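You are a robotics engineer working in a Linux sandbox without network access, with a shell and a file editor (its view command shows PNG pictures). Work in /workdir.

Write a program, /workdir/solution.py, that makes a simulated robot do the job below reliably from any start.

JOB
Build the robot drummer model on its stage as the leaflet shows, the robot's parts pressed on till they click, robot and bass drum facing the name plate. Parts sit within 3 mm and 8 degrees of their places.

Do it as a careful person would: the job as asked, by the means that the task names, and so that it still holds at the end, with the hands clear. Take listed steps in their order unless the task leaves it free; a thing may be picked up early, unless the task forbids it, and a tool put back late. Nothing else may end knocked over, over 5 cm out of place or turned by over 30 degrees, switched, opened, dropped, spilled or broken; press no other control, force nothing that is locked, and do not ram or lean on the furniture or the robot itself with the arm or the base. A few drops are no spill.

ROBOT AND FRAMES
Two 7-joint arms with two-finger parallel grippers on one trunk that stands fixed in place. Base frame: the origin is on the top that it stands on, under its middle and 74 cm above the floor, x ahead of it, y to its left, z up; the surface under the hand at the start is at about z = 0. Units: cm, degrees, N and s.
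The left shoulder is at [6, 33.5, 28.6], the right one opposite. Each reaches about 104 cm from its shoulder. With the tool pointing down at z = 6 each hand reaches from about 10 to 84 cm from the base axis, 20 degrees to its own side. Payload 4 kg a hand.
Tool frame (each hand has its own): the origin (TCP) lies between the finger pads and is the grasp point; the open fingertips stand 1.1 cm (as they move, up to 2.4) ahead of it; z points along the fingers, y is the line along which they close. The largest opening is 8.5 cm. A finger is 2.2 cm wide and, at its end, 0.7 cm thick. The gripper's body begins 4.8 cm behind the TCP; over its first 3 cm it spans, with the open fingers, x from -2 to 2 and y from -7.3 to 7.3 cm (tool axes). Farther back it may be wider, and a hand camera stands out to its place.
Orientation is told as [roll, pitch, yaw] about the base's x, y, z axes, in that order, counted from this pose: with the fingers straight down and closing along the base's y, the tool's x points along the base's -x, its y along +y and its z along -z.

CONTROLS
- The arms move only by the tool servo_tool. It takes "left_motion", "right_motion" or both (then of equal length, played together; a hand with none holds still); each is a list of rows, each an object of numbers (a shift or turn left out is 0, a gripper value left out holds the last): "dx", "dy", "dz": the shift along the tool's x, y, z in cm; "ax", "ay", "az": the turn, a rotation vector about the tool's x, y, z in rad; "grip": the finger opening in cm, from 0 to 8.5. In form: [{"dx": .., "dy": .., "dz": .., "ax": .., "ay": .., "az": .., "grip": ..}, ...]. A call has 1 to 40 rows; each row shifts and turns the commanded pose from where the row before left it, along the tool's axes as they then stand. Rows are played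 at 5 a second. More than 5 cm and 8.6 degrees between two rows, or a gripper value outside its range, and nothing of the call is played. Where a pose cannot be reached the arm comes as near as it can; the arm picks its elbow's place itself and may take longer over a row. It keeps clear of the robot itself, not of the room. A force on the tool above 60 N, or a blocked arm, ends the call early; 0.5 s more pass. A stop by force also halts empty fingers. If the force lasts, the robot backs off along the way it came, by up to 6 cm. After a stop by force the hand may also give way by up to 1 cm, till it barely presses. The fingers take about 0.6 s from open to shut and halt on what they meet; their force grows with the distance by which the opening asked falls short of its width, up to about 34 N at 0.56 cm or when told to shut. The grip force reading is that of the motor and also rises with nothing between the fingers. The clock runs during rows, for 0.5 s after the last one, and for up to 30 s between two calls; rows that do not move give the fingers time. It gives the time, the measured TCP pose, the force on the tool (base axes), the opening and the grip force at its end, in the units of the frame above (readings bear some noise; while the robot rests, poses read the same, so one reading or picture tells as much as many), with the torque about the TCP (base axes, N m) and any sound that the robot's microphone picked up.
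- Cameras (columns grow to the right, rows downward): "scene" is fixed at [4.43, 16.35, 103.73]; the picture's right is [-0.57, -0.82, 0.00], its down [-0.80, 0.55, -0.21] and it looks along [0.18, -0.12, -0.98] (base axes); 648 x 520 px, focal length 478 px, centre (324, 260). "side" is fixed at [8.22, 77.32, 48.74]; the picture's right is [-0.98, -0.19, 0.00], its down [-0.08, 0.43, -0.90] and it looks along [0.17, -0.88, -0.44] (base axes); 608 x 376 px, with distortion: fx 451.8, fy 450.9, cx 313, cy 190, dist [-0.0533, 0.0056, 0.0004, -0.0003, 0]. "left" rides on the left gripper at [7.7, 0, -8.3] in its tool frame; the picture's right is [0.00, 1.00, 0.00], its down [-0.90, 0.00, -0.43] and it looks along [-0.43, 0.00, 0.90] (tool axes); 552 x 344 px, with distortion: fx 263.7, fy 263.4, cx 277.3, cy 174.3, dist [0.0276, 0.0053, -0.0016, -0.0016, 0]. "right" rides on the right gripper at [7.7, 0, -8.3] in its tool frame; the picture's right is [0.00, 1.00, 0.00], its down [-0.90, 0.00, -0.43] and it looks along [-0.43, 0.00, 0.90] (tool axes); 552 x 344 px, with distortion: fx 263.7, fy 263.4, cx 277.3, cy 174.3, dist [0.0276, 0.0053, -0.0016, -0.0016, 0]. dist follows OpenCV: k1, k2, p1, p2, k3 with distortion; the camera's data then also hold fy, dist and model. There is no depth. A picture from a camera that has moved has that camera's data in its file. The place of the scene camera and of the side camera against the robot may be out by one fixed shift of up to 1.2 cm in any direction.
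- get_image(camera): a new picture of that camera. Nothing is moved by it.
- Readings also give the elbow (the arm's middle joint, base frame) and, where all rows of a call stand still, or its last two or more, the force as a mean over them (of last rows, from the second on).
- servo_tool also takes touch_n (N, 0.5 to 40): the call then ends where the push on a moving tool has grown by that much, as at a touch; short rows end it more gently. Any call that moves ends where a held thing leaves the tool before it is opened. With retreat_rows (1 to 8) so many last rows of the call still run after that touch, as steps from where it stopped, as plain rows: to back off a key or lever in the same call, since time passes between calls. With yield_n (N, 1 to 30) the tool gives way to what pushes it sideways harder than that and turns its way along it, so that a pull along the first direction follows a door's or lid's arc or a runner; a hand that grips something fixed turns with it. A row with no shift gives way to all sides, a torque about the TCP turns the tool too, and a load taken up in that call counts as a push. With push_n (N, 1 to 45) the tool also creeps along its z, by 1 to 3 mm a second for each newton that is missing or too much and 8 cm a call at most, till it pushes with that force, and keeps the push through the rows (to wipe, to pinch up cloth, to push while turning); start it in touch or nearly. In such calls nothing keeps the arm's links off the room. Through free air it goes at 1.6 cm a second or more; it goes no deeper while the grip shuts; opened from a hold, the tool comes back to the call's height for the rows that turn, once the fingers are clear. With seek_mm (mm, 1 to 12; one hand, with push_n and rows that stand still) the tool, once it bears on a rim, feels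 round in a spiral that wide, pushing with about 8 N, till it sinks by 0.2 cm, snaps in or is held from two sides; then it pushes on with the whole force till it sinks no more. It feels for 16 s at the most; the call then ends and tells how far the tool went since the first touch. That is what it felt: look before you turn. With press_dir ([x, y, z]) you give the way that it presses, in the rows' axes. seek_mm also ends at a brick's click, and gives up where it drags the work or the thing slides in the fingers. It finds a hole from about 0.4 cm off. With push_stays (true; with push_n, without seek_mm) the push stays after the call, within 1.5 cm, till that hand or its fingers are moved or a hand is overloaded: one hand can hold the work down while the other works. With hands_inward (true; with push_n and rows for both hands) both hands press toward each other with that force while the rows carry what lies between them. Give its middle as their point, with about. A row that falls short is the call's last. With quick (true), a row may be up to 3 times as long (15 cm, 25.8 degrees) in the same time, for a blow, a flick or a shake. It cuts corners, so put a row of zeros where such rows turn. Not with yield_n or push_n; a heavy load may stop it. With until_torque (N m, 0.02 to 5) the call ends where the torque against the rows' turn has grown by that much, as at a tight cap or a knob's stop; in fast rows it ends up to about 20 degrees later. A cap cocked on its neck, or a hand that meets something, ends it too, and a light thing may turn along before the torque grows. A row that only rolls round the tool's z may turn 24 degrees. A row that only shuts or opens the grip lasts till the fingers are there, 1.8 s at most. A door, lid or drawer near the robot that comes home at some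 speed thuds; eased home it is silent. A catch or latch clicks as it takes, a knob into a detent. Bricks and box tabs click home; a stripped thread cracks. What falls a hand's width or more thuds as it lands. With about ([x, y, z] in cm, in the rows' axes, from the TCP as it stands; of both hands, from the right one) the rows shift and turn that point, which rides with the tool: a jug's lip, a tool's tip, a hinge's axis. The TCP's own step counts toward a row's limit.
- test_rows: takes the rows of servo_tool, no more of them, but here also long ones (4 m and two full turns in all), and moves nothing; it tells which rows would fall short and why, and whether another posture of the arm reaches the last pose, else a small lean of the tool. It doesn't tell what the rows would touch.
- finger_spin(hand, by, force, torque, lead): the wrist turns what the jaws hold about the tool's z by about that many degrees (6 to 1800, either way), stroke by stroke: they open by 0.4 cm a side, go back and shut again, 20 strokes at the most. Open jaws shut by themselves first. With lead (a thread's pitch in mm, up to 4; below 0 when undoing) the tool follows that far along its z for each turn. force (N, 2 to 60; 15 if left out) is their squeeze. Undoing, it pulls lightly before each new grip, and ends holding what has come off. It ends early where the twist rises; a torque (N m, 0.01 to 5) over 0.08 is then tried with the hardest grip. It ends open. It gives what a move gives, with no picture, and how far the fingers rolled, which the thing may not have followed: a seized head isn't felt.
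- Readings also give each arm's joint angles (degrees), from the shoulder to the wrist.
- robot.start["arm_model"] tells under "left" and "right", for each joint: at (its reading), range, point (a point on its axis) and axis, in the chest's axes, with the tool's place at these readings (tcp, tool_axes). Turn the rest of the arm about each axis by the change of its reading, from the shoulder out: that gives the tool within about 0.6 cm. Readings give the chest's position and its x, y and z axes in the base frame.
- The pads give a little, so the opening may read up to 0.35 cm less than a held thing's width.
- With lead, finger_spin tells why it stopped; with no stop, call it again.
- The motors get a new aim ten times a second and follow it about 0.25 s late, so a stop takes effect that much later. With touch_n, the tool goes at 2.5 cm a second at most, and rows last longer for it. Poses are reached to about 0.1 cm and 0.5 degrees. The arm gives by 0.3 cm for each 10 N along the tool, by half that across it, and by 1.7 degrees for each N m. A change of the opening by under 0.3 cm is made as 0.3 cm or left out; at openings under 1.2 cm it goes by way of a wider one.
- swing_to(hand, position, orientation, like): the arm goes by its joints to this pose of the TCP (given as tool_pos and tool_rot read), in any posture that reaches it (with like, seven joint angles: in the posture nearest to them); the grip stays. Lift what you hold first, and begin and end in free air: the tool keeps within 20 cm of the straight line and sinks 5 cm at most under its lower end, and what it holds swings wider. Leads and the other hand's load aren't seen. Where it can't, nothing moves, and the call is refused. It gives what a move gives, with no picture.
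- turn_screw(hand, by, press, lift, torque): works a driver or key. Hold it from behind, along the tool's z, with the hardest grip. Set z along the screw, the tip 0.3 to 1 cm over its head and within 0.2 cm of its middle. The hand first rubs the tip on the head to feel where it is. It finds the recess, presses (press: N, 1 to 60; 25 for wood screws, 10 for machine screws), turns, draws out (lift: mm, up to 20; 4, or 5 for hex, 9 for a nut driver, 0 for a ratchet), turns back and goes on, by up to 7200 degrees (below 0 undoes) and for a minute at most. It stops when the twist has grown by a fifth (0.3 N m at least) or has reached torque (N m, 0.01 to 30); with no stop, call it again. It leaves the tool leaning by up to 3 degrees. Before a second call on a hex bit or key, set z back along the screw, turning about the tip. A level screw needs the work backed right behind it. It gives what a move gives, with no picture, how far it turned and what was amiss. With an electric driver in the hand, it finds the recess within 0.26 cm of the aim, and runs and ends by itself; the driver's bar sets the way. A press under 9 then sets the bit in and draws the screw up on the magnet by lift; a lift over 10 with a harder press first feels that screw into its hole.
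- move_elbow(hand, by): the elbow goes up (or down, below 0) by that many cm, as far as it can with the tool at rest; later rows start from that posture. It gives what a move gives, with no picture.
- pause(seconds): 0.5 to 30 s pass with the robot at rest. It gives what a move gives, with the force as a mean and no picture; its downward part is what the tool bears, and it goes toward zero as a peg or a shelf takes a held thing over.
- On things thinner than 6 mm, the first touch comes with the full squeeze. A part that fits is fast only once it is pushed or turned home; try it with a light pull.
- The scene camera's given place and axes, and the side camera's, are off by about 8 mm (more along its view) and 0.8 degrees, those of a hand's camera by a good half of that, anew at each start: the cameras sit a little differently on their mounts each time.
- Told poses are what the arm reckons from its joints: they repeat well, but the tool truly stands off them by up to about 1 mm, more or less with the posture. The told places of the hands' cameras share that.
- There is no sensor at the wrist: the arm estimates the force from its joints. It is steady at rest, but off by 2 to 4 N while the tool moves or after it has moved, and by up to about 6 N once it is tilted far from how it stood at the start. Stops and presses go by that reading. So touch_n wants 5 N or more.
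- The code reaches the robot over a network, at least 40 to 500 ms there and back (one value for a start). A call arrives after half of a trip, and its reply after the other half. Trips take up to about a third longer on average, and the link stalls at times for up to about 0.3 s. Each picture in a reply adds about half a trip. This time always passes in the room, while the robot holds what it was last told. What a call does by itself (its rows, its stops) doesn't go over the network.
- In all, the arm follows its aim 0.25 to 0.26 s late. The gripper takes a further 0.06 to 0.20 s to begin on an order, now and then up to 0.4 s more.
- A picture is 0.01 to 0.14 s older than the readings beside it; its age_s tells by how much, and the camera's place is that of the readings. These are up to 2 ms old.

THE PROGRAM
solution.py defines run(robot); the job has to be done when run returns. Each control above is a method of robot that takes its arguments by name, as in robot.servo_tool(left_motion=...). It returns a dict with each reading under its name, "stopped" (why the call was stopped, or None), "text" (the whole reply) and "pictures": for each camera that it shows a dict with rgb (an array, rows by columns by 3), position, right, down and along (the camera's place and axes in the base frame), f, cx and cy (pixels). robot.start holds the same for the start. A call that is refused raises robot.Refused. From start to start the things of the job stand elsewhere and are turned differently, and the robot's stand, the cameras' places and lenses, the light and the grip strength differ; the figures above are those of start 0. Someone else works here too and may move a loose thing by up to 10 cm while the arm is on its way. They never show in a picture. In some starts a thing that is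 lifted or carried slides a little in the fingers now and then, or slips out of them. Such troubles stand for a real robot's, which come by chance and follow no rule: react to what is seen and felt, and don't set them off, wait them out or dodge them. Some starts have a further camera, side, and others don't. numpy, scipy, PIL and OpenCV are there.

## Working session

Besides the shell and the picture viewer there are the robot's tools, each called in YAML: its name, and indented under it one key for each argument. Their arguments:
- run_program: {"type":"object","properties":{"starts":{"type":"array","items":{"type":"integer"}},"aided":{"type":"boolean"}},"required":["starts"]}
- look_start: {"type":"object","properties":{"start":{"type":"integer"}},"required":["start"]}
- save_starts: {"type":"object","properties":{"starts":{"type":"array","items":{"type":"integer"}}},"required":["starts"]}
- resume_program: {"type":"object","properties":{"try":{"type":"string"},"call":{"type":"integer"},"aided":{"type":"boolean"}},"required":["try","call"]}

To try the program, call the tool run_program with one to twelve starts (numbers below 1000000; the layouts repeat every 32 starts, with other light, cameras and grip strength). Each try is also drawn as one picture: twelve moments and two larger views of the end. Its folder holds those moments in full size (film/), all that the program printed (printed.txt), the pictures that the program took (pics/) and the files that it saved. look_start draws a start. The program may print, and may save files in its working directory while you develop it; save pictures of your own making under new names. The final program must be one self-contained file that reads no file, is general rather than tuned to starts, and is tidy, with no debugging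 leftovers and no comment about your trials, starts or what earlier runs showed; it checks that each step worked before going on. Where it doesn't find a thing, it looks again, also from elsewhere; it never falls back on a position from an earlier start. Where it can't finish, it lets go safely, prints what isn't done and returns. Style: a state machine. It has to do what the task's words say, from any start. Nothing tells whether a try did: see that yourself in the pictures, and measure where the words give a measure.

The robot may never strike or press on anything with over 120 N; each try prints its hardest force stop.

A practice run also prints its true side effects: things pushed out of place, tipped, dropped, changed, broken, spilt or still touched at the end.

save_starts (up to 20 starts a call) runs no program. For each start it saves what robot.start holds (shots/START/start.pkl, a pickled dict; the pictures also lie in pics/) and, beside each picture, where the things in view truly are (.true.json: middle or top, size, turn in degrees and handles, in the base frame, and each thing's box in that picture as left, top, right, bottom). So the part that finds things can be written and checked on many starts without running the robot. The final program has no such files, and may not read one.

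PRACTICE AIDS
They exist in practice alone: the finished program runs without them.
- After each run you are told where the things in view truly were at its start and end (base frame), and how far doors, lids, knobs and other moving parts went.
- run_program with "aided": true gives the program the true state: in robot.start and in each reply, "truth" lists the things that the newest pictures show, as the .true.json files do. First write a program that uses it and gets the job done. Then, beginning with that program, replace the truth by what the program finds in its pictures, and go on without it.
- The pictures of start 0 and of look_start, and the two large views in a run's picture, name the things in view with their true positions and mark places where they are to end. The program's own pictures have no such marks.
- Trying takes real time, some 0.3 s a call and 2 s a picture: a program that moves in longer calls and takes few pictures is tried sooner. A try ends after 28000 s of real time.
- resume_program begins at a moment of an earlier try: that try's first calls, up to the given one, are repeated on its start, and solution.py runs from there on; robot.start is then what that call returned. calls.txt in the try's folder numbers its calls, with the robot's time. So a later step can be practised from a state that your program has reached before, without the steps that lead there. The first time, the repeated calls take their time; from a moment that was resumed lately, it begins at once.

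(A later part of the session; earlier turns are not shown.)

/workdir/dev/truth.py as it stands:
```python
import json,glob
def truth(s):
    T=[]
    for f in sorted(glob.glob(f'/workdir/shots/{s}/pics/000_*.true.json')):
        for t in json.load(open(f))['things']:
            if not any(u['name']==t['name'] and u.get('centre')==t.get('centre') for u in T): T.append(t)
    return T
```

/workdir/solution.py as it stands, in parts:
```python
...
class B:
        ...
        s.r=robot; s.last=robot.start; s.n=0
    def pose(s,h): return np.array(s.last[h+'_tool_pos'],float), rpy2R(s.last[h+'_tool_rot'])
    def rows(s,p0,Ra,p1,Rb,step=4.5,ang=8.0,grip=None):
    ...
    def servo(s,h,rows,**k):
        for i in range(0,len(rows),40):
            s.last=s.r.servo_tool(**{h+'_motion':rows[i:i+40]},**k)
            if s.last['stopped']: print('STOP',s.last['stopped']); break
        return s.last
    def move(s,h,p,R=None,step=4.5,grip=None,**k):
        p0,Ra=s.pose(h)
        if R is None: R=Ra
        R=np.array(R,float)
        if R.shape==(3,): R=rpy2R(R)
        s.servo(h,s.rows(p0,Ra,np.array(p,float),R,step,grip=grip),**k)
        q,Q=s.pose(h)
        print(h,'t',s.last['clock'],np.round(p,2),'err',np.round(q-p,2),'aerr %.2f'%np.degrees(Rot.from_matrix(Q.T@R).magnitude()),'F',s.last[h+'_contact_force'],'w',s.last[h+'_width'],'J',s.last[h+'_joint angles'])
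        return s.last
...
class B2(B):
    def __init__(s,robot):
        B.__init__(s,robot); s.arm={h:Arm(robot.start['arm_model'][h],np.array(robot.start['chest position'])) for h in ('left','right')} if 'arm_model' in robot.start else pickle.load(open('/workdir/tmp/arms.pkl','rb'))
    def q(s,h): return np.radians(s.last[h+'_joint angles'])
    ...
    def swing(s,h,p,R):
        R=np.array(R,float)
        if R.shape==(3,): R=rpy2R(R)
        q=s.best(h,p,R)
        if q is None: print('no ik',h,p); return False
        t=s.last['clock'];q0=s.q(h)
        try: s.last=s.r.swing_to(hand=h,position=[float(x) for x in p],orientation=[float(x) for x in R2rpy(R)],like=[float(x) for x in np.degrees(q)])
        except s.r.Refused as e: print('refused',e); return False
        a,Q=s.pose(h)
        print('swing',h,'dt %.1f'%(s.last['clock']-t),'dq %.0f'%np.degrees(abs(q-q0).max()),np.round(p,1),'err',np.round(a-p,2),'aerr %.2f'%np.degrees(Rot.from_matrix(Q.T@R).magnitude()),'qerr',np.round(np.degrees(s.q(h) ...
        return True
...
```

View /workdir/tmp/a.png

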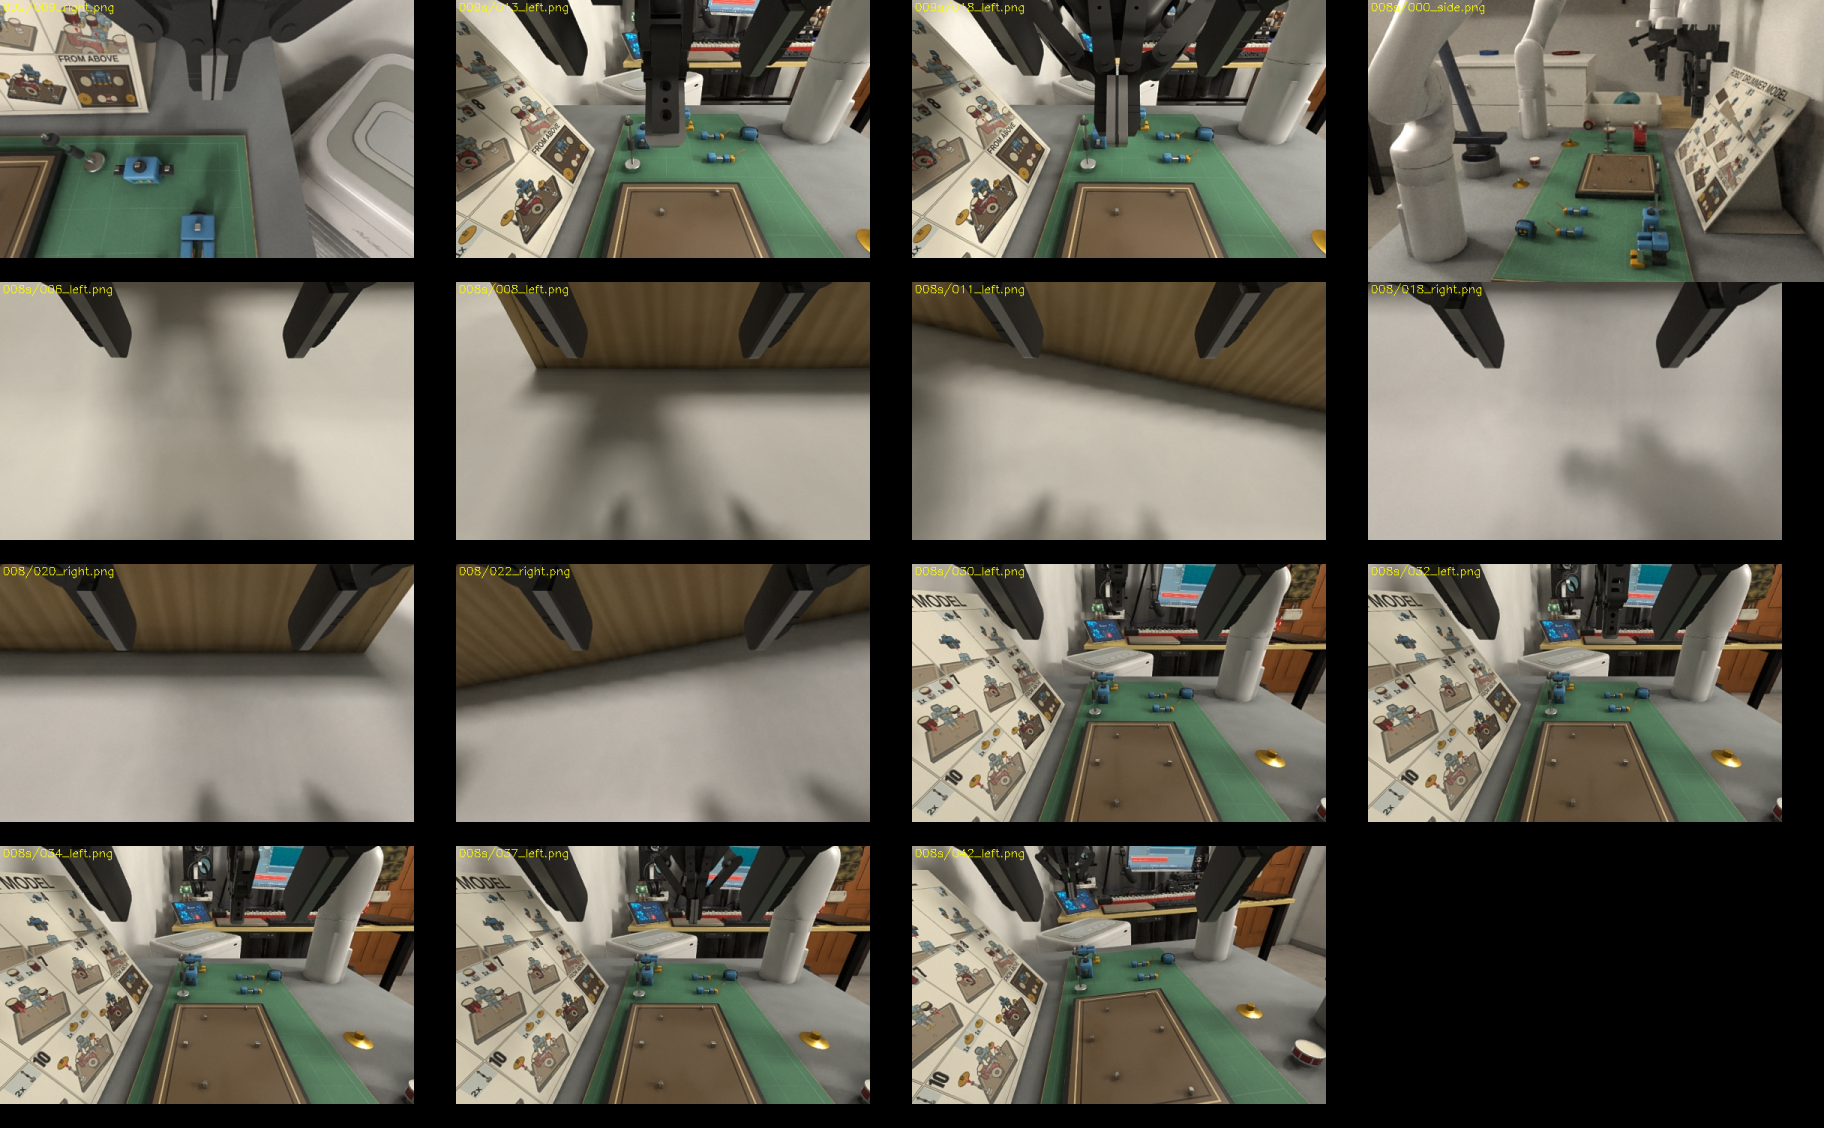

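```bash
mkdir -p /workdir/dev/src; cd /workdir/dev/src; cat > 10_base.py <<'E'
"""Builds the robot drummer model on its stage.

The hand cameras find the parts by fitting solid models of them to the pictures. A state machine takes
the parts in the leaflet's order: it picks each up, passes it to the other hand if it lies awkwardly,
lines it up over its peg, seats it and checks the result. Units are cm, N and s; poses are 4 x 4 matrices.
"""
import functools
import itertools

import cv2
import numpy as np
from scipy import ndimage
from scipy.spatial import ConvexHull
from scipy.spatial.transform import Rotation

# ---------------------------------------------------------------------------------------------- poses

EYE = np.eye(4)
X, Y, Z = np.eye(3)
inverse = np.linalg.inv


class Setback(Exception):
    """A step did not come off as planned."""


def length(vectors):
    return np.linalg.norm(vectors, axis=-1)


def unit(vectors):
    return np.asarray(vectors, float) / np.maximum(length(vectors), 1e-9)[..., None]


def pose(position=(0, 0, 0), rotation=np.eye(3)):
    """A pose, or a stack of poses, from positions and rotation matrices."""
    result = np.zeros(np.broadcast_shapes(np.shape(position)[:-1], np.shape(rotation)[:-2]) + (4, 4))
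    result[..., :3, :3], result[..., :3, 3], result[..., 3, 3] = rotation, position, 1
    return result


def shift(x=0, y=0, z=0):
    return pose((x, y, z))


def spin(vectors):
    """Rotation matrices for rotation vectors in radians."""
    return Rotation.from_rotvec(np.reshape(vectors, (-1, 3))).as_matrix().reshape(np.shape(vectors) + (3,))


def turn(axis, degrees):
    return pose(rotation=spin(np.multiply.outer(np.radians(degrees), axis)))


def from_motion(motion):
    """The pose for a shift and a rotation vector, six numbers in all."""
    return pose(motion[..., :3], spin(motion[..., 3:]))


def to_motion(frame):
    return np.concatenate([frame[..., :3, 3], Rotation.from_matrix(frame[..., :3, :3]).as_rotvec()], -1)


def axes(z, x_hint):
    """The rotation with this z axis whose x axis is nearest to the hint."""
    z = unit(z)
    y = unit(np.cross(z, x_hint))
    return np.stack(np.broadcast_arrays(np.cross(y, z), y, z), -1)


def carry(frames, points):
    """The points (n x 3) as moved by a pose or by each pose of a stack."""
    return points @ np.swapaxes(frames[..., :3, :3], -1, -2) + frames[..., None, :3, 3]


def angle(a, b):
    """Degrees between unit vectors."""
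    return np.degrees(np.arccos(np.clip(np.sum(a * b, -1), -1, 1)))


def all_round(count):
    """Evenly spread directions."""
    z = (2 * np.arange(count) + 1) / count - 1
    azimuth = np.arange(count) * np.pi * (3 - 5 ** 0.5)
    return np.c_[np.sqrt(1 - z * z) * np.cos(azimuth), np.sqrt(1 - z * z) * np.sin(azimuth), z]


# --------------------------------------------------------------------------------------------- solids

GREEN, BROWN, BLUE, RED, YELLOW, CREAM, GREY, DARK, STEEL = range(9)


class Piece:
    """A convex solid of one colour: the hull of its points, and a coarser hull for distances and rays."""

    def __init__(self, colour, points, corners=None):
        self.colour = colour
        self.points = np.asarray(points, float)
        self.corners = self.points if corners is None else np.asarray(corners, float)
        normals = unit(np.unique(ConvexHull(self.corners).equations[:, :3].round(4) + 0.0, axis=0))
        self.planes = np.c_[normals, -(self.points @ normals.T).max(0)]


def block(colour, x, y, z, rounding=0.0, place=EYE):
    """A box between the given bounds."""
    corners = np.array(list(itertools.product(x, y, z)), float)
    points = corners
    if rounding:
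        bulge = unit([c for c in itertools.product(range(4), repeat=3) if sum(c) == 3]) - 1
        points = (corners[:, None] + np.sign(corners - corners.mean(0))[:, None] * rounding * bulge).reshape(-1, 3)
    return Piece(colour, carry(place, points), carry(place, corners))


def rod(colour, start, end, radius, end_radius=None):
    """A cylinder or a cone between two points."""
    a = np.arange(36) * np.pi / 18
    ring = np.c_[np.cos(a), np.sin(a)] @ axes(np.subtract(end, start), (0.6, 0.64, 0.48))[:, :2].T
    points = np.vstack([start + radius * ring, end + (end_radius or radius) * ring])
    return Piece(colour, points, points[::3])


def disc(colour, radius, z, top_radius=None, at=(0, 0)):
    """An upright cylinder or cone between two heights."""
    return rod(colour, (*at, z[0]), (*at, z[1]), radius, top_radius)


def mirrored(*pieces, flip=(-1, 1, 1)):
    return [*pieces, *(Piece(p.colour, p.points * flip, p.corners * flip) for p in pieces)]


class Shape:
    """A union of pieces."""

    def __init__(self, *pieces):
        self.pieces = pieces
        self.colours = np.array([p.colour for p in pieces])
        self.planes = np.vstack([p.planes for p in pieces]).astype(np.float32)
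        bounds = np.cumsum([0] + [len(p.planes) for p in pieces])
        self.spans = [slice(a, b) for a, b in zip(bounds, bounds[1:])]
        self.corners = np.vstack([p.corners for p in pieces])
        self.centre = (self.corners.min(0) + self.corners.max(0)) / 2
        self.radius = length(self.corners - self.centre).max()

    def distances(self, points):
        """The least distance from each piece to each point (pieces x points), below zero inside."""
        heights = self.planes[:, :3] @ np.float32(points).reshape(-1, 3).T
        heights += self.planes[:, 3:]
        return np.array([heights[span].max(0) for span in self.spans])

    def distance(self, points):
        flat = points.reshape(-1, 3)
        chunks = [self.distances(flat[i:i + 4000]).min(0) for i in range(0, max(len(flat), 1), 4000)]
        return np.concatenate(chunks).reshape(points.shape[:-1])

    def hits(self, origins, rays, margin=0.0):
        """How far along each ray each piece, grown by the margin, begins (pieces x rays); inf for a miss."""
        heights = self.planes[:, :3] @ np.float32(origins).reshape(-1, 3).T + self.planes[:, 3:] - margin
        slopes = self.planes[:, :3] @ np.float32(rays).T + 1e-9
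        reach = -heights / slopes
        ins, outs = np.where(slopes < 0, reach, -np.inf), np.where(slopes < 0, np.inf, reach)
        enter = np.array([ins[span].max(0) for span in self.spans])
        leave = np.array([outs[span].min(0) for span in self.spans])
        return np.where((enter < leave) & (enter > 0), enter, np.inf)

    @functools.cached_property
    def skin(self):
        """Points spread evenly over the outside: places, normals, piece numbers and the area of each."""
        hulls = [ConvexHull(p.points) for p in self.pieces]
        faces = np.vstack([h.points[h.simplices] for h in hulls])
        normals = np.vstack([h.equations[:, :3] for h in hulls])
        owners = np.repeat(np.arange(len(hulls)), [len(h.simplices) for h in hulls])
        areas = np.cumsum(length(np.cross(faces[:, 1] - faces[:, 0], faces[:, 2] - faces[:, 0])) / 2)
        count = 3000
        chosen = np.searchsorted(areas, (np.arange(count) + 0.5) * areas[-1] / count)
        points = np.einsum('ij,ijk->ik', np.random.default_rng(0).dirichlet(np.ones(3), count), faces[chosen])
        outside = np.flatnonzero(self.distance(points + 0.03 * normals[chosen]) > 0)
        kept, apart = [outside[0]], np.inf
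        while len(kept) < 260:
            apart = np.minimum(apart, length(points[outside] - points[kept[-1]]))
            kept.append(outside[apart.argmax()])
        return points[kept], normals[chosen[kept]], owners[chosen[kept]], areas[-1] * len(outside) / count / len(kept)

    @functools.cached_property
    def probes(self):
        """The points that stand for the shape in checks for collisions."""
        tips = [p.points[np.unique((p.points @ all_round(14).T).argmax(0))] for p in self.pieces]
        tips = np.vstack(tips)
        return np.vstack([self.skin[0][:140], tips[self.distance(tips) > -0.05]]).astype(np.float32)

    def gap(self, other, frames):
        """The room between this shape and another at each of its poses in this shape's frame."""
        gaps = self.distance(carry(frames, other.centre[None]))[:, 0] - other.radius
        near = gaps < 3
        if near.any():
            gaps[near] = self.distance(carry(np.float32(frames[near]), other.probes)).min(1)
        return gaps


def gap_between(shape, frames, other, other_frames):
    """The room between two shapes; the finer one is probed against the coarser one."""
    if shape.radius < other.radius:
        return other.gap(shape, inverse(other_frames) @ frames)
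    return shape.gap(other, inverse(frames) @ other_frames)


E
cat > 20_models.py <<'E'
# --------------------------------------------------------------------------------------------- models


def fingertip_reach(width):
    """How far the fingertips stand ahead of the TCP at this opening."""
    return np.sqrt(5.75 ** 2 - (width / 2 - 0.57) ** 2) - 3.3


def gripper(width):
    return gripper_shape(round(float(width), 1))


@functools.cache
def gripper_shape(width):
    def prism(half, *outline):
        return Piece(DARK, [(x, y, z) for x in (-half, half) for y, z in outline])

    y, z, shut = width / 2, fingertip_reach(width), 1 - width / 8.5
    knuckle = (6.8 - 0.65 * shut ** 2, -8.7 + 2.5 * shut)
    finger = (block(DARK, (-1.1, 1.1), (y, y + 0.8), (z - 3.75, z)),
              prism(0.8, (y + 0.7, z - 0.5), (y + 1.3, z - 0.9), (y + 1.4, z - 4), (y + 0.7, z - 4)),
              prism(1.35, (y + 0.2, z - 3.8), (y + 1.4, z - 3.1), (y + 3.1, z - 4.7), (y + 3.1, z - 5.6), (y + 0.2, z - 5)),
              prism(1.95, (y + 0.15, z - 4.1), (y + 1.2, z - 3.8), (y + 1.5, z - 4.7), (2.2, -8), (0.7, -7.6)),
              prism(1.3, (y + 3.15, z - 5), knuckle, (knuckle[0] - 0.3, knuckle[1] - 0.7), (3, -9.2), (y + 1, z - 5)))
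    return Shape(*mirrored(*finger, flip=(1, -1, 1)),
                 block(DARK, (-2, 2), (-3.7, 3.7), (-8, -6.3)),
                 disc(DARK, 3.9, (-16, -7.8)),
                 block(DARK, (3, 10.5), (-2.5, 2.5), (-16, -7.4)),
                 block(GREY, (0, 8), (-4.6, 4.6), (-20, -14.5)))


E
cat > 40_motion.py <<'E'
# ----------------------------------------------------------------------------------------------- arms

TOOL_DOWN = np.diag([-1.0, 1.0, -1.0])
JOINT_SIGNS = {'left': (-1, 1, 1, 1, 1, 1, 1), 'right': (1, 1, -1, 1, -1, 1, -1)}
JOINT_LOW = np.array([-120, -45, -90, 25, -150, 14, -164])
JOINT_HIGH = np.array([120, 110, 90, 141, 150, 111, 164])
LINK_RADIUS = 4.8
OPEN = 8.5


def glide(start, end, long_way=False):
    """Poses one row apart along the straight line to the end; the tool may roll round the long way."""
    lean = unit(np.cross(start[:3, 2], end[:3, 2])) * np.radians(angle(start[:3, 2], end[:3, 2]))
    rest = (spin(lean) @ start[:3, :3]).T @ end[:3, :3]
    roll = np.arctan2(rest[1, 0], rest[0, 0])
    roll -= long_way * np.copysign(2 * np.pi, roll)
    way = end[:3, 3] - start[:3, 3]
    rows = int(max(length(way) / 3.5, np.degrees(np.hypot(length(lean), roll)) / 8)) + 1
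    shares = np.arange(1, rows + 1)[:, None] / rows
    return pose(start[:3, 3] + shares * way, spin(shares * lean) @ start[:3, :3] @ spin(shares * roll * Z))


class Hand:
    """One arm: its geometry, its readings and its moves."""

    def __init__(self, cell, name):
        self.cell, self.name = cell, name
        model = cell.robot.start['arm_model'][name]
        points = np.array([*model['point'], model['tcp']]) + cell.robot.start['chest position']
        self.shoulder = np.array([*points[0, :2], points[1, 2]])
        self.upper_arm, self.forearm, self.wrist = length(points[[3, 5, 7]] - points[[1, 3, 5]])
        self.side = np.sign(self.shoulder[1])
        self.aim = self.tool
        self.mount = EYE
        self.load = None
        self.hold = EYE

    def read(self, key):
        return np.array(self.cell.reading[f'{self.name}_{key}'], float)

    @property
    def tool(self):
        return pose(self.read('tool_pos'), Rotation.from_euler('xyz', self.read('tool_rot'), True).as_matrix() @ TOOL_DOWN)

    @property
    def width(self):
        return float(self.read('width'))

    @property
    def other(self):
        return next(hand for hand in self.cell.hands if hand is not self)

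    def posture(self, tools):
        """Joint angles with the elbow up, and the elbow's place, for a stack of tool poses."""
        reach = tools[:, :3, 3] - self.wrist * tools[:, :3, 2] - self.shoulder
        span = length(reach)
        a, b = self.upper_arm, self.forearm
        heading = np.arctan2(reach[:, 1], reach[:, 0])
        lift = np.arccos(reach[:, 2] / span) - np.arccos(np.clip((a * a + span ** 2 - b * b) / (2 * a * span), -1, 1))
        bend = np.arccos(np.clip((span ** 2 - a * a - b * b) / (2 * a * b), -1, 1))
        plane = spin(heading[:, None] * Z)
        m = np.swapaxes(plane @ spin((lift + bend)[:, None] * Y), 1, 2) @ tools[:, :3, :3] * (-1, -1, 1)
        joints = np.c_[heading, lift, 0 * lift, bend, np.arctan2(m[:, 1, 2], m[:, 0, 2]),
                       np.arccos(np.clip(m[:, 2, 2], -1, 1)), np.arctan2(m[:, 2, 1], -m[:, 2, 0])]
        return np.degrees(joints), self.shoulder + a * (plane @ spin(lift[:, None] * Y))[:, :, 2]

    def leeway(self, tools):
        """Degrees that are left to the nearest joint limit; below zero where a pose is out of reach."""
        joints = self.posture(tools)[0]
        return np.minimum(joints - JOINT_LOW, JOINT_HIGH - joints).min(1)

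    def links(self, tools, elbows=None):
        """Centres of the balls that stand for the arm's links."""
        elbows = self.posture(tools)[1] if elbows is None else elbows
        wrists, flanges = (tools[:, :3, 3] - back * tools[:, :3, 2] for back in (self.wrist, 18))
        lines = ((self.shoulder + 0.3 * (elbows - self.shoulder), elbows, 6), (elbows, wrists, 7), (wrists, flanges, 3))
        return np.concatenate([np.linspace(a, b, count, axis=1) for a, b, count in lines], 1)

    def servo(self, path, grip=None, still=0, **options):
        """Plays the poses as rows and keeps track of the commanded pose. Returns why it stopped, if it did."""
        path = np.array([self.aim, *path])
        motions = to_motion(inverse(path[:-1]) @ path[1:]).tolist() if len(path) > 1 else []
        rows = [dict(zip(('dx', 'dy', 'dz', 'ax', 'ay', 'az'), motion)) for motion in motions]
        rows += [{} for _ in range(still)]
        if grip is not None:
            rows[0]['grip'] = float(np.clip(grip, 0, OPEN))
        stopped = self.cell.call('servo_tool', **{f'{self.name}_motion': rows}, **options)
        astray = to_motion(inverse(path[-1]) @ self.tool)
        lost_track = stopped or 'push_n' in options or length(astray[:3]) > 0.5 or length(astray[3:]) > 0.03
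        self.aim = self.tool if lost_track else path[-1]
        return stopped

    def grip(self, width):
        self.servo([], grip=width, still=1)

    def slide(self, end, step=1.5, **options):
        """A short, straight and slow move."""
        motion = to_motion(inverse(self.aim) @ end)
        rows = int(max(length(motion[:3]) / step, length(motion[3:]) / 0.07)) + 1
        return self.servo(self.aim @ from_motion(np.arange(1, rows + 1)[:, None] / rows * motion), **options)

    def swing(self, tool):
        """Goes by the joints to a pose in the elbow-up posture."""
        orientation = Rotation.from_matrix(tool[:3, :3] @ TOOL_DOWN).as_euler('xyz', True)
        like = self.posture(tool[None])[0][0] * JOINT_SIGNS[self.name]
        try:
            stopped = self.cell.call('swing_to', hand=self.name, position=tool[:3, 3].tolist(),
                                     orientation=orientation.tolist(), like=like.tolist())
        except self.cell.robot.Refused:
            return False
        self.aim = self.tool
        return not stopped

    def raise_elbow(self):
        """Brings the arm back to the posture that the plans count on."""
        joints, elbow = (values[0] for values in self.posture(self.aim[None]))
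        if length(self.read('elbow') - elbow) > 9:
            self.cell.call('move_elbow', hand=self.name, by=float(elbow[2] - self.read('elbow')[2]) + 1)
            self.aim = self.tool
        if np.abs(self.read('joint angles') * JOINT_SIGNS[self.name] - joints).max() > 75 and self.aim[2, 3] > 13:
            self.swing(self.aim)

    def travel(self, path, grip=None):
        """Follows a planned path in legs, mending the posture between them."""
        legs = np.array_split(path, int(np.ceil(len(path) / 20)))
        for leg in legs:
            for attempt in range(3):
                stopped = self.servo(leg, grip=grip, still=2 * (leg is legs[-1]))
                if stopped and any(word in stopped for word in ('force', 'blocked', 'left the')):
                    raise Setback(f'the {self.name} arm was stopped: {stopped}')
                self.raise_elbow()
                astray = length(leg[:, :3, 3] - self.aim[:3, 3]) + 20 * length(to_motion(inverse(self.aim) @ leg)[:, 3:])
                if astray[-1] < 1.5:
                    break
                ahead = leg[min(astray.argmin() + 1, len(leg) - 1):]
                leg = np.concatenate([glide(self.aim, ahead[0]), ahead[1:]])[:38]
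            else:
                raise Setback(f'the {self.name} arm fell short of its path')


class Cell:
    """The robot, what is known of the things around it, and paths that keep clear of them."""

    def __init__(self, robot):
        self.robot, self.reading = robot, robot.start
        self.hands = [Hand(self, 'left'), Hand(self, 'right')]
        self.things = []
        self.sounds = ''
        self.random = np.random.default_rng(0)

    def call(self, control, **arguments):
        self.reading = getattr(self.robot, control)(**arguments)
        self.sounds += str(self.reading.get('heard') or '')
        for hand in self.hands:
            if hand.load:
                hand.load.pose = hand.tool @ hand.hold
        return self.reading['stopped']

    def clearance(self, hand, tools, width, load=None, skip=(), other=True):
        """The least room around a hand and its arm at each tool pose. load is a shape and its hold."""
        links = hand.links(tools)
        movers = [(gripper(width), tools)] + ([(load[0], tools @ load[1])] if load else [])
        solids = [(t.shape, t.pose) for t in self.things if t.pose is not None and t not in skip]
        room = np.full(len(tools), np.inf)
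        if other:
            partner = hand.other
            balls = partner.links(partner.aim[None], partner.read('elbow')[None])[0]
            solids.append((gripper(partner.width), partner.aim))
            room = length(links[:, :, None] - balls).min((1, 2)) - 2 * LINK_RADIUS - 2
            room = np.minimum(room, movers[0][0].distance(carry(inverse(tools), balls)).min(1) - LINK_RADIUS - 1)
        for shape, frame in solids:
            room = np.minimum(room, shape.distance(carry(inverse(frame), links)).min(1) - LINK_RADIUS)
            for mover, frames in movers:
                room = np.minimum(room, gap_between(mover, frames, shape, frame))
        return np.where(hand.leeway(tools) > 0, room, -np.inf)

    def detours(self, hand, start, end):
        """Lists of poses to pass through, the plainest first."""
        def raised(tool, height):
            return shift(z=max(height - tool[2, 3], 0)) @ tool

        if length(end[:3, 3] - start[:3, 3]) < 10:
            yield []
        for height in (16, 20, 24):
            yield [raised(start, height), raised(end, height)]
        for _ in range(150):
            height = self.random.uniform(12, 26)
            place = (self.random.uniform(22, 42), hand.side * self.random.uniform(-5, 40), height + 2)
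            via = pose(place, axes(-Z, self.random.normal(size=3)))
            back = shift(z=-self.random.choice([0, 6]))
            yield [start @ back, raised(start @ back, height), via, raised(end @ back, height), end @ back]

    def path(self, hand, end, width, other=True):
        """Poses that lead the hand to the end without touching anything, or None."""
        def room(tools):
            load = hand.load and (hand.load.shape, hand.hold)
            return self.clearance(hand, tools, width, load, [hand.load], other)

        start = hand.aim
        start_room, end_room = room(np.array([start, end]))
        start_leeway = min(hand.leeway(start[None])[0] - 1, 0)
        for detour in self.detours(hand, start, end):
            path = start[None]
            for stop in [*detour, end]:
                if np.allclose(stop, path[-1], atol=1e-3):
                    continue
                for long_way in (False, True):
                    leg = glide(path[-1], stop, long_way)
                    if hand.leeway(leg).min() > start_leeway:
                        break
                else:
                    break
                path = np.concatenate([path, leg])
            else:
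                from_start, from_end = (length(path[:, :3, 3] - tool[:3, 3]) for tool in (start, end))
                wanted = np.minimum(2, np.minimum(start_room + 0.1 * from_start, end_room + 0.1 * from_end)) - 0.15
                if (room(path) >= wanted).all():
                    return path[1:] if len(path) > 1 else path
        return None

    def go(self, hand, end, width=None):
        """Takes a hand through free air, and first gets the other hand out of the way if it has to."""
        widest = hand.width if width is None else max(width, hand.width)
        path = self.path(hand, end, widest, other=False)
        if path is None:
            raise Setback(f'no way for the {hand.name} hand')
        hand.travel(path, width)


E
cat > /workdir/dev/build.sh <<'E'
#!/bin/bash
# usage: build.sh [extra files]
cd /workdir; cat dev/src/[0-9]*.py "$@" > solution.py
E
chmod +x /workdir/dev/build.sh; cd /workdir; grep -h STOP runs/*/printed.txt | cut -c1-260 | sort | uniq | shuf -n 14 --random-source=solution.py
```

```text
STOP stopped in row 6 (left hand): the force on the tool changed by as much as was asked; the commanded pose now lies on the row's line, as far along as the tool got
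STOP stopped in row 2 (right hand): the force on the tool passed its limit at 60 N (the readings are from after the stop); the commanded pose is now the measured one
STOP stopped in row 2 (left hand): the arm was blocked; the commanded pose is now the measured one
STOP stopped in row 7 (left hand): the force on the tool changed by as much as was asked; the commanded pose now lies on the row's line, as far along as the tool got
STOP stopped in row 2 (left hand): the arm was blocked (hand on something outside); the commanded pose is now the measured one
STOP stopped in row 7 (left hand): the arm was blocked; the commanded pose is now the measured one
STOP stopped in row 2 (right hand): the arm was blocked (forearm on something outside); the commanded pose is now the measured one
STOP stopped in row 12 (left hand): the force on the tool changed by as much as was asked; the commanded pose now lies on the row's line, as far along as the tool got
STOP stopped in row 3 (right hand): the arm was blocked; the commanded pose is now the measured one
STOP stopped in row 3 (left hand): it sank and bears again, or is held from two sides; the commanded pose is now the measured one
STOP stopped in row 3 (left hand): the arm was blocked; the commanded pose is now the measured one
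STOP stopped in row 2 (left hand): the arm was blocked (forearm on something outside); the commanded pose is now the measured one
STOP stopped in row 3 (left hand): the arm was blocked (upper arm on something outside); the commanded pose is now the measured one
STOP stopped in row 2 (left hand): the arm was blocked (upper arm on something outside); the commanded pose is now the measured one
```

```bash
cd /workdir; df -h . | tail -1; cat > dev/devlib.py <<'E'
# dev-only helpers for data collection
import pickle, os, time
class Thing:
    def __init__(s,name,shape,p): s.name,s.shape,s.pose=name,shape,p
def rough_room(cell,bx=34.3,by=-2.5):
    B=shift(bx,by)
    cell.things+=[Thing('room',Shape(block(GREY,(-60,60),(-90,90),(-5,0)),block(GREEN,(-15.5,15.5),(-39,39),(0,.9)),block(BROWN,(3.2,40),(-52,52),(67.5,72)),block(GREY,(39.5,45),(-90,90),(0,90)),
      block(GREY,(-12.5,21),(47.7,80),(0,15)),block(GREY,(-3,38),(-85,-48.3),(0,14))),B),
      Thing('robot',Shape(disc(DARK,4.8,(0,9)),block(DARK,(-10,6.5),(-3,3),(9,13.5)),rod(DARK,(0,0,10),(-6,0,90),3),disc(GREY,6,(0,33),at=(6,33)),disc(GREY,6,(0,33),at=(6,-33))),EYE),
      Thing('leaflet',Shape(Piece(CREAM,[(x,y,z) for y in (-25,25) for x,z in ((17.5,0),(37.5,27.5),(38.5,0))])),B)]
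def box_of(t):
    s=np.array(t['size'])/2
    if t['tilt']>5: s[:]=s.max()
    return Thing(t['name'],Shape(block(GREY,(-s[0],s[0]),(-s[1],s[1]),(-s[2],s[2]))),pose(t['centre'])@turn(Z,t['yaw']))
def campose(c): return pose(c['position'],Rotation.from_matrix(np.array([c['right'],c['down'],c['along']]).T).as_matrix())
LOG=[]
def snap(cell,h,tag):
    r=cell.robot.get_image(camera=h.name)
    LOG.append(dict(tag=tag,hand=h.name,tools={x.name:x.tool for x in cell.hands},widths={x.name:x.width for x in cell.hands},truth=r.get('truth')))
    pickle.dump(LOG,open('log.pkl','wb'))
    return r
def view_tool(h,target,dist,az,el,roll=0):
    d=-np.array([np.cos(np.radians(el))*np.cos(np.radians(az)),np.cos(np.radians(el))*np.sin(np.radians(az)),np.sin(np.radians(el))])
    R=axes(d,np.cross(Z,d))
    return pose(np.array(target)-dist*d,R)@turn(Z,roll)@inverse(h.cam)
def view(cell,h,target,dist,az,el,tag,rolls=(0,)):
    for dd in (0,3,6):
      for de in (0,8,16,24):
        for ro in rolls:
            T=view_tool(h,target,dist+dd,az,min(el+de,88),ro)
            if h.leeway(T[None])[0]>4 and cell.clearance(h,T[None],h.width)[0]>1.0:
                try: cell.go(h,T)
                except Setback as e: print(tag,e);continue
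                snap(cell,h,tag);return True
    print('no view',tag,az,el);return False
E
cat > /tmp/exp.py <<'E'
def run(robot):
    cell=Cell(robot);L,R=cell.hands;rough_room(cell);t0=time.time()
    for h in cell.hands: h.cam=inverse(h.tool)@campose(robot.start['pictures'][h.name])
    n=int(os.getcwd().split('start')[-1])//32
    parts=[t for t in robot.start['truth'] if 'leaflet' not in t['name'] and 'board' not in t['name']]
    cell.things+=[box_of(t) for t in parts]
    park=lambda h:cell.go(h,pose((30,36*h.side,24),TOOL_DOWN)@turn(Z,90))
    park(L)
    for h in (R,L):
        for az,el,ro,d in ((180,60,0,26),(90*h.side,45,0,26),(135*h.side,80,90,22),(30*h.side,70,0,24),(-120*h.side,70,0,26),(150*h.side,42,0,24)):
            view(cell,h,(37.3,-2.5,2.5),d,az,el,'stage',(ro,ro+180))
        park(h)
    # name, hand, offset y from centre, closing axis, width, tip height over base
    G=[[('seated robot legs',R,1.35,0,3.6,4.0),('robot torso',R,0,1,2.8,3.4),('robot head',R,0,0,3.8,1.0)],
       [('robot arm',R,-.15,0,1.2,.4),('model cymbal stand',L,0,0,1.4,9.0),('model bass drum',L,0,1,1.2,7.3)],
       [('model snare drum',L,0,0,4.4,4.0),('model floor tom',L,0,0,4.6,4.2),('small model cymbal',R,0,0,1,.75)],
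       [('small model tom',L,0,0,3,1.9),('large model cymbal',L,0,0,1,.75),('large model tom',L,0,0,3,-1)]][n%4]
    for name,h,oy,ax,w,tip in G:
      try:
        b=[t for t in cell.things if t.name==name][0];c=b.pose[:3,3].copy()
        for az in (180,100*h.side,-100*h.side,10*h.side): view(cell,h,c,15,az,40,name,(0,180))
        if tip<0: continue
        t=[t for t in snap(cell,h,name)['truth'] if t['name']==name];t=min(t,key=lambda t:length(np.array(t['centre'])-c));b.pose=box_of(t).pose
        g=[b.pose@shift(0,oy,-t['size'][2]/2+tip+fingertip_reach(w))@turn(Z,90*(1-ax)+f)@pose(rotation=TOOL_DOWN) for f in (0,180)]
        g=max(g,key=lambda T:h.leeway(T[None])[0])
        cell.go(h,g@shift(z=-8),min(w+2,8.5))
        t=[t for t in snap(cell,h,name)['truth'] if t['name']==name];t=min(t,key=lambda t:length(np.array(t['centre'])-c));d=np.array(t['centre'])-b.pose[:3,3]
        print(name,'moved',d);g=pose(d)@g;b.pose=pose(d)@b.pose;h.slide(g@shift(z=-8),still=1)
        h.slide(g,still=1);h.grip(0);print(name,h.width,cell.reading['clock'],time.time()-t0)
        h.load=b;h.hold=inverse(h.tool)@b.pose;h.slide(g@shift(z=-8));o=h.other;first=True
        for yaw in (0,-50,-90,-180,-270):
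            T=pose((33,3*h.side,14-h.hold[2,3]*-1+0),TOOL_DOWN)@turn(Z,-yaw)
            if h.leeway(T[None])[0]<1: print('leeway',yaw);continue
            cell.go(h,T)
            if first: snap(cell,h,name+' held');view(cell,o,b.pose[:3,3],15,90*o.side,8,name+' held',(0,180));first=False
            else: snap(cell,o,name+' held')
        park(o);cell.go(h,g@shift(z=-8));h.slide(g@shift(z=-.05),still=1);h.load=None;h.grip(min(w+2,8.5));h.slide(g@shift(z=-8),grip=None);h.grip(8.5);park(h)
      except Setback as e: print(name,e)
    print('done',cell.reading['clock'],time.time()-t0,time.process_time())
E
dev/build.sh dev/devlib.py /tmp/exp.py; cat > dev/fake.py <<'E'
# kinematic stand-in for the robot, for catching programming errors offline
import pickle,numpy as np,sys
sys.path.insert(0,'/workdir/dev')
from truth import truth
from scipy.spatial.transform import Rotation as Rot
class Fake:
    class Refused(Exception): pass
    def __init__(s,n,S):
        s.start=pickle.load(open(f'/workdir/shots/{n}/start.pkl','rb'));s.start['truth']=truth(n);s.r=dict(s.start);s.S=S;s.calls=0
        s.cell=S.Cell(s);s.T={h.name:h.tool for h in s.cell.hands}
    def put(s):
        s.calls+=1;s.r=dict(s.r)
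        for h in s.cell.hands:
            T=s.T[h.name];q,e=h.posture(T[None]);n=h.name
            s.r.update({n+'_tool_pos':T[:3,3].tolist(),n+'_tool_rot':Rot.from_matrix(T[:3,:3]@s.S.TOOL_DOWN).as_euler('xyz',True).tolist(),n+'_elbow':e[0].tolist(),n+'_joint angles':(q[0]*s.S.JOINT_SIGNS[n]).tolist()})
        return s.r
    def servo_tool(s,left_motion=None,right_motion=None,**k):
        for n,m in (('left',left_motion),('right',right_motion)):
            if m:
                assert 1<=len(m)<=40
                for r in m:
                    v=np.array([r.get(k,0) for k in ('dx','dy','dz','ax','ay','az')],float);assert np.linalg.norm(v[:3])<=5 and np.linalg.norm(v[3:])<=.15,v
                    s.T[n]=s.T[n]@s.S.from_motion(v)
                    if 'grip' in r: s.r[n+'_width']=r['grip']
                s.r['clock']+=.2*len(m)+.9
        return s.put()
    def move_elbow(s,**k): return s.put()
    def swing_to(s,**k): return s.put()
    def get_image(s,camera): return dict(truth=s.start['truth'],pictures=s.start['pictures'])
E
for n in 14 46 78 110; do mkdir -p /tmp/x_start$n; (cd /tmp/x_start$n; python3 -c "
import sys;sys.path[:0]=['/workdir','/workdir/dev']
import solution as S,fake
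S.run(fake.Fake(14,S))"); done
```

```text
/dev/vda        252G  1.7G   80G   2% /
no view seated robot legs 180 40
seated robot legs moved [0. 0. 0.]
seated robot legs 0.0 117.3 0.27397680282592773
no view robot torso 180 40
robot torso moved [0. 0. 0.]
robot torso 0.0 190.70000000000002 0.44142580032348633
no view robot head 180 40
no view robot head -100.0 40
no view robot head 100.0 40
robot head no way for the right hand
done 237.5 0.8147368431091309 1.81770275
no view robot arm 180 40
no view robot arm -100.0 40
robot arm moved [0. 0. 0.]
robot arm 0.0 110.09999999999998 0.2725996971130371
model cymbal stand moved [0. 0. 0.]
model cymbal stand 0.0 198.0 0.48641347885131836
model cymbal stand held no way for the right hand
leeway -50
model bass drum moved [0. 0. 0.]
model bass drum 0.0 292.2 0.8788840770721436
model bass drum held no way for the right hand
leeway -50
done 351.40000000000003 1.1462676525115967 2.587085288
model snare drum moved [0. 0. 0.]
model snare drum 0.0 131.29999999999998 0.31772565841674805
model snare drum held no way for the right hand
leeway -50
no view model floor tom 180 40
model floor tom moved [0. 0. 0.]
model floor tom 0.0 207.99999999999997 0.765364408493042
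model floor tom held no way for the right hand
leeway -50
no view small model cymbal -100.0 40
small model cymbal moved [0. 0. 0.]
small model cymbal 0.0 287.1000000000001 1.134031057357788
done 333.50000000000017 1.193204402923584 2.69110704
no view small model tom 180 40
no view small model tom 100.0 40
small model tom no way for the left hand
small model tom moved [0. 0. 0.]
small model tom 0.0 117.39999999999999 0.8180744647979736
small model tom held no way for the right hand
leeway -50
no view large model cymbal 180 40
no view large model cymbal 100.0 40
large model cymbal no way for the left hand
no view large model tom 180 40
no view large model tom 100.0 40
no view large model tom -100.0 40
no view large model tom 10.0 40
done 188.49999999999997 1.4207067489624023 3.011475968
```

```bash
cd /tmp/x_start46; cat > /tmp/dbg.py <<'E'
import sys;sys.path[:0]=['/workdir','/workdir/dev']
import solution as S,fake,numpy as np
np.set_printoptions(precision=1,suppress=True,linewidth=150)
orig=S.Cell.path
def path(self,hand,end,width,other=True):
    p=orig(self,hand,end,width,other)
    if p is None:
        T=np.array([hand.aim,end]);print('FAIL',hand.name,T[:,:3,3],T[:,:3,2],hand.posture(T)[0],self.clearance(hand,T,width,other=False),sep='\n')
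        for lw in (0,1):
            g=S.glide(hand.aim,end,lw);print(hand.leeway(g),self.clearance(hand,g,width,other=False))
    return p
S.Cell.path=path
S.run(fake.Fake(14,S))
E
python3 /tmp/dbg.py | head -40; cd ../x_start110;  python3 /tmp/dbg.py | head -24
```

```text
no view robot arm 180 40
no view robot arm -100.0 40
robot arm moved [0. 0. 0.]
robot arm 0.0 110.09999999999998 0.29648685455322266
model cymbal stand moved [0. 0. 0.]
model cymbal stand 0.0 198.0 0.5339920520782471
FAIL
right
[[ 30.  -36.   24. ]
 [ 33.1  -2.2  12.7]]
[[ 0. -0. -1.]
 [-0.  1.  0.]]
[[ -7.1  -4.3  -0.  124.   -0.   60.3 -97.1]
 [ -0.4  73.7   0.  131.4  89.   91.1 154.9]]
[3.4 1.3]
[ 15.9  14.3  12.2   9.8   7.3   4.8   0.9 -10.8 -10.5  -1.6   5.    9.1] [ 3.4  3.4  3.4  3.3  3.1  2.7  2.1 -inf -inf -inf  0.6  1.3]
[16.8 16.5 16.2 15.9 15.5 15.1 14.7 14.2 13.7 13.2 12.7 12.1 11.5 10.9 10.2  9.6  9.   8.3  7.7  7.   6.4  5.7  5.1  4.5  3.9  3.4  2.9  2.5  2.1
  1.7  1.5  1.3  1.1  1.1  1.1  1.3  1.5  1.8  2.3  2.8  3.5  4.2  5.1  6.1  7.1  8.3  9.1] [ 3.4  3.4  3.4  3.4  3.4  3.4  3.4  3.4  3.4  3.4  3.4  3.4  3.4  3.4  3.3  3.3  3.3  3.2  3.2  3.1  3.   2.9  2.8  2.7  2.5  2.4  2.2  2.   1.7
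  1.5  1.2  0.8  0.5  0.1 -0.2 -0.6 -1.1 -1.  -0.7 -0.3 -0.   0.3  0.5  0.8  1.   1.2  1.3]
model cymbal stand held no way for the right hand
leeway -50
model bass drum moved [0. 0. 0.]
model bass drum 0.0 292.2 0.951737642288208
FAIL
right
[[ 30.  -36.   24. ]
 [ 33.1  -2.2  12.7]]
[[-0. -0. -1.]
 [-0.  1.  0.]]
[[ -7.1  -4.3  -0.  124.   -0.   60.3 -97.1]
 [ -0.4  73.7   0.  131.4  89.   91.1 154.9]]
[3.4 1.3]
[ 15.9  14.3  12.2   9.8   7.3   4.8   0.9 -10.8 -10.5  -1.6   5.    9.1] [ 3.4  3.4  3.4  3.3  3.1  2.7  2.1 -inf -inf -inf  0.6  1.3]
[16.8 16.5 16.2 15.9 15.5 15.1 14.7 14.2 13.7 13.2 12.7 12.1 11.5 10.9 10.2  9.6  9.   8.3  7.7  7.   6.4  5.7  5.1  4.5  3.9  3.4  2.9  2.5  2.1
  1.7  1.5  1.3  1.1  1.1  1.1  1.3  1.5  1.8  2.3  2.8  3.5  4.2  5.1  6.1  7.1  8.3  9.1] [ 3.4  3.4  3.4  3.4  3.4  3.4  3.4  3.4  3.4  3.4  3.4  3.4  3.4  3.4  3.3  3.3  3.3  3.2  3.2  3.1  3.   2.9  2.8  2.7  2.5  2.4  2.2  2.   1.7
  1.5  1.2  0.8  0.5  0.1 -0.2 -0.6 -1.1 -1.  -0.7 -0.3 -0.   0.3  0.5  0.8  1.   1.2  1.3]
model bass drum held no way for the right hand
leeway -50
done 351.40000000000003 1.2354679107666016 2.74843265
no view small model tom 180 40
no view small model tom 100.0 40
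FAIL
left
[[30.  36.  24. ]
 [14.1  5.2  6.6]]
[[-0.  0. -1.]
 [ 0.  0. -1.]]
[[  7.1  -4.3  -0.  124.    0.   60.2 -82.9]
 [-74.1  24.8   0.  133.6   0.7  22.   25.3]]
[3.4 1.6]
[ 14.8  12.8  10.8   9.    7.4   5.8  -0.3 -12.5  -7.1   1.4   0.8   0.3   0.1   0.1   0.3   0.8   1.4   2.2   3.3   4.5   5.8   7.4] [ 3.4  3.3  3.4  3.4  3.4  3.4 -inf -inf -inf  3.2  3.4  3.1  3.4  3.3  3.3  3.2  3.1  2.9  2.8  2.3  2.4  1.6]
[15.  13.1 11.3  9.6  8.   6.6  5.2  4.   3.   2.1  1.3  0.8  0.4  0.1  0.1  0.2  0.6  1.1  1.7  2.6  3.5  4.7  5.9  7.4] [3.4 3.4 3.4 3.  3.4 3.4 3.4 3.4 3.4 3.4 3.3 3.4 3.4 3.4 3.3 3.1 3.2 3.1 3.  2.9 2.8 2.5 2.3 1.6]
small model tom no way for the left hand
small model tom moved [0. 0. 0.]
small model tom 0.0 117.39999999999999 0.8605988025665283
FAIL
right
[[ 30.  -36.   24. ]
 [ 33.1  -2.2  12.7]]
[[-0. -0. -1.]
 [-0.  1.  0.]]
[[ -7.1  -4.3  -0.  124.   -0.   60.3 -97.1]
 [ -0.4  73.7   0.  131.4  89.   91.1 154.9]]
```

```bash
cd /tmp/x_start110; cat > /tmp/dbg.py <<'E'
import sys;sys.path[:0]=['/workdir','/workdir/dev']
import solution as S,fake,numpy as np
np.set_printoptions(precision=1,suppress=True,linewidth=150)
orig=S.Cell.path
def path(self,hand,end,width,other=True):
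    p=orig(self,hand,end,width,other)
    if p is None:
        T=np.array([hand.aim,end@S.EYE,S.shift(z=9)@end]);print('FAIL',hand.name,T[:,:3,3],T[:,:3,2],hand.posture(T)[0],self.clearance(hand,T,width,other=False),sep='\n')
        print(hand.upper_arm,hand.forearm,hand.wrist,hand.shoulder)
        g=S.glide(T[2],end);print(hand.leeway(g),self.clearance(hand,g,width,other=False));sys.exit()
    return p
S.Cell.path=path
S.run(fake.Fake(14,S))
E
python3 /tmp/dbg.py | head -40
```

```text
no view small model tom 180 40
no view small model tom 100.0 40
FAIL
left
[[30.  36.  24. ]
 [14.1  5.2  6.6]
 [14.1  5.2 15.6]]
[[-0.  0. -1.]
 [ 0.  0. -1.]
 [ 0.  0. -1.]]
[[  7.1  -4.3  -0.  124.    0.   60.2 -82.9]
 [-74.1  24.8   0.  133.6   0.7  22.   25.3]
 [-74.1  11.1   0.  126.8   0.4  42.6  25.6]]
[3.4 1.6 2.4]
42.07893297126247 31.440987579909127 30.95000161550884 [ 6.  33.  28.6]
[11.5  9.2  7.4] [1.8 1.6 1.6]
```

```bash
cd /workdir; python3 - <<'E'
f='dev/src/40_motion.py';s=open(f).read()
s=s.replace("""            place = (self.random.uniform(22, 42), hand.side * self.random.uniform(-5, 40), height + 2)
            via = pose(place, axes(-Z, self.random.normal(size=3)))
""","""            place = (self.random.uniform(22, 44), hand.side * self.random.uniform(-5, 40), height + 2)
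            direction = self.random.dirichlet((0.5, 0.5, 0.5)) @ (-Z, start[:3, 2], end[:3, 2])
            via = pose(place, axes(direction, self.random.normal(size=3)))
""")
s=s.replace("""                from_start, from_end = (length(path[:, :3, 3] - tool[:3, 3]) for tool in (start, end))
                wanted = np.minimum(2, np.minimum(start_room + 0.1 * from_start, end_room + 0.1 * from_end)) - 0.15
                if (room(path) >= wanted).all():
""","""                wanted = [have + 0.1 * np.maximum(length(path[:, :3, 3] - tool[:3, 3]) - 6, 0)
                          for have, tool in ((start_room, start), (end_room, end))]
                if (room(path) >= np.minimum(1.7, np.min(wanted, 0)) - 0.2).all():
""")
open(f,'w').write(s)
E
sed -i 's/pose((33,3\*h.side,14/pose((35,3*h.side,14/' /tmp/exp.py; dev/build.sh dev/devlib.py /tmp/exp.py; for n in 14 46 78 110; do mkdir -p /tmp/x_start$n; (cd /tmp/x_start$n; python3 -c "
import sys;sys.path[:0]=['/workdir','/workdir/dev']
import solution as S,fake
S.run(fake.Fake(14,S))" | grep -v moved); done
```

```text
no view seated robot legs 180 40
seated robot legs 0.0 117.3 0.2802619934082031
no view robot torso 180 40
robot torso 0.0 190.70000000000002 0.4523484706878662
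no view robot head 180 40
no view robot head -100.0 40
no view robot head 100.0 40
robot head no way for the right hand
done 237.89999999999998 0.7814126014709473 1.72189315
no view robot arm 180 40
no view robot arm -100.0 40
robot arm 0.0 110.09999999999998 0.2832205295562744
model cymbal stand 0.0 197.2 0.502302885055542
leeway -50
model bass drum 0.0 291.4 0.6173722743988037
leeway -50
done 349.8 0.689112663269043 1.681510338
model snare drum 0.0 131.29999999999998 0.33747076988220215
leeway -50
no view model floor tom 180 40
model floor tom 0.0 207.99999999999997 0.4424159526824951
leeway -50
no view small model cymbal -100.0 40
small model cymbal 0.0 286.7000000000001 0.6172788143157959
done 333.7000000000002 0.6695060729980469 1.67490047
no view small model tom 180 40
no view small model tom 100.0 40
small model tom 0.0 117.89999999999999 0.28548145294189453
leeway -50
no view large model cymbal 180 40
no view large model cymbal 100.0 40
large model cymbal no way for the left hand
no view large model tom 180 40
no view large model tom 100.0 40
no view large model tom -100.0 40
no view large model tom 10.0 40
done 189.19999999999996 0.6862742900848389 1.55792501
```

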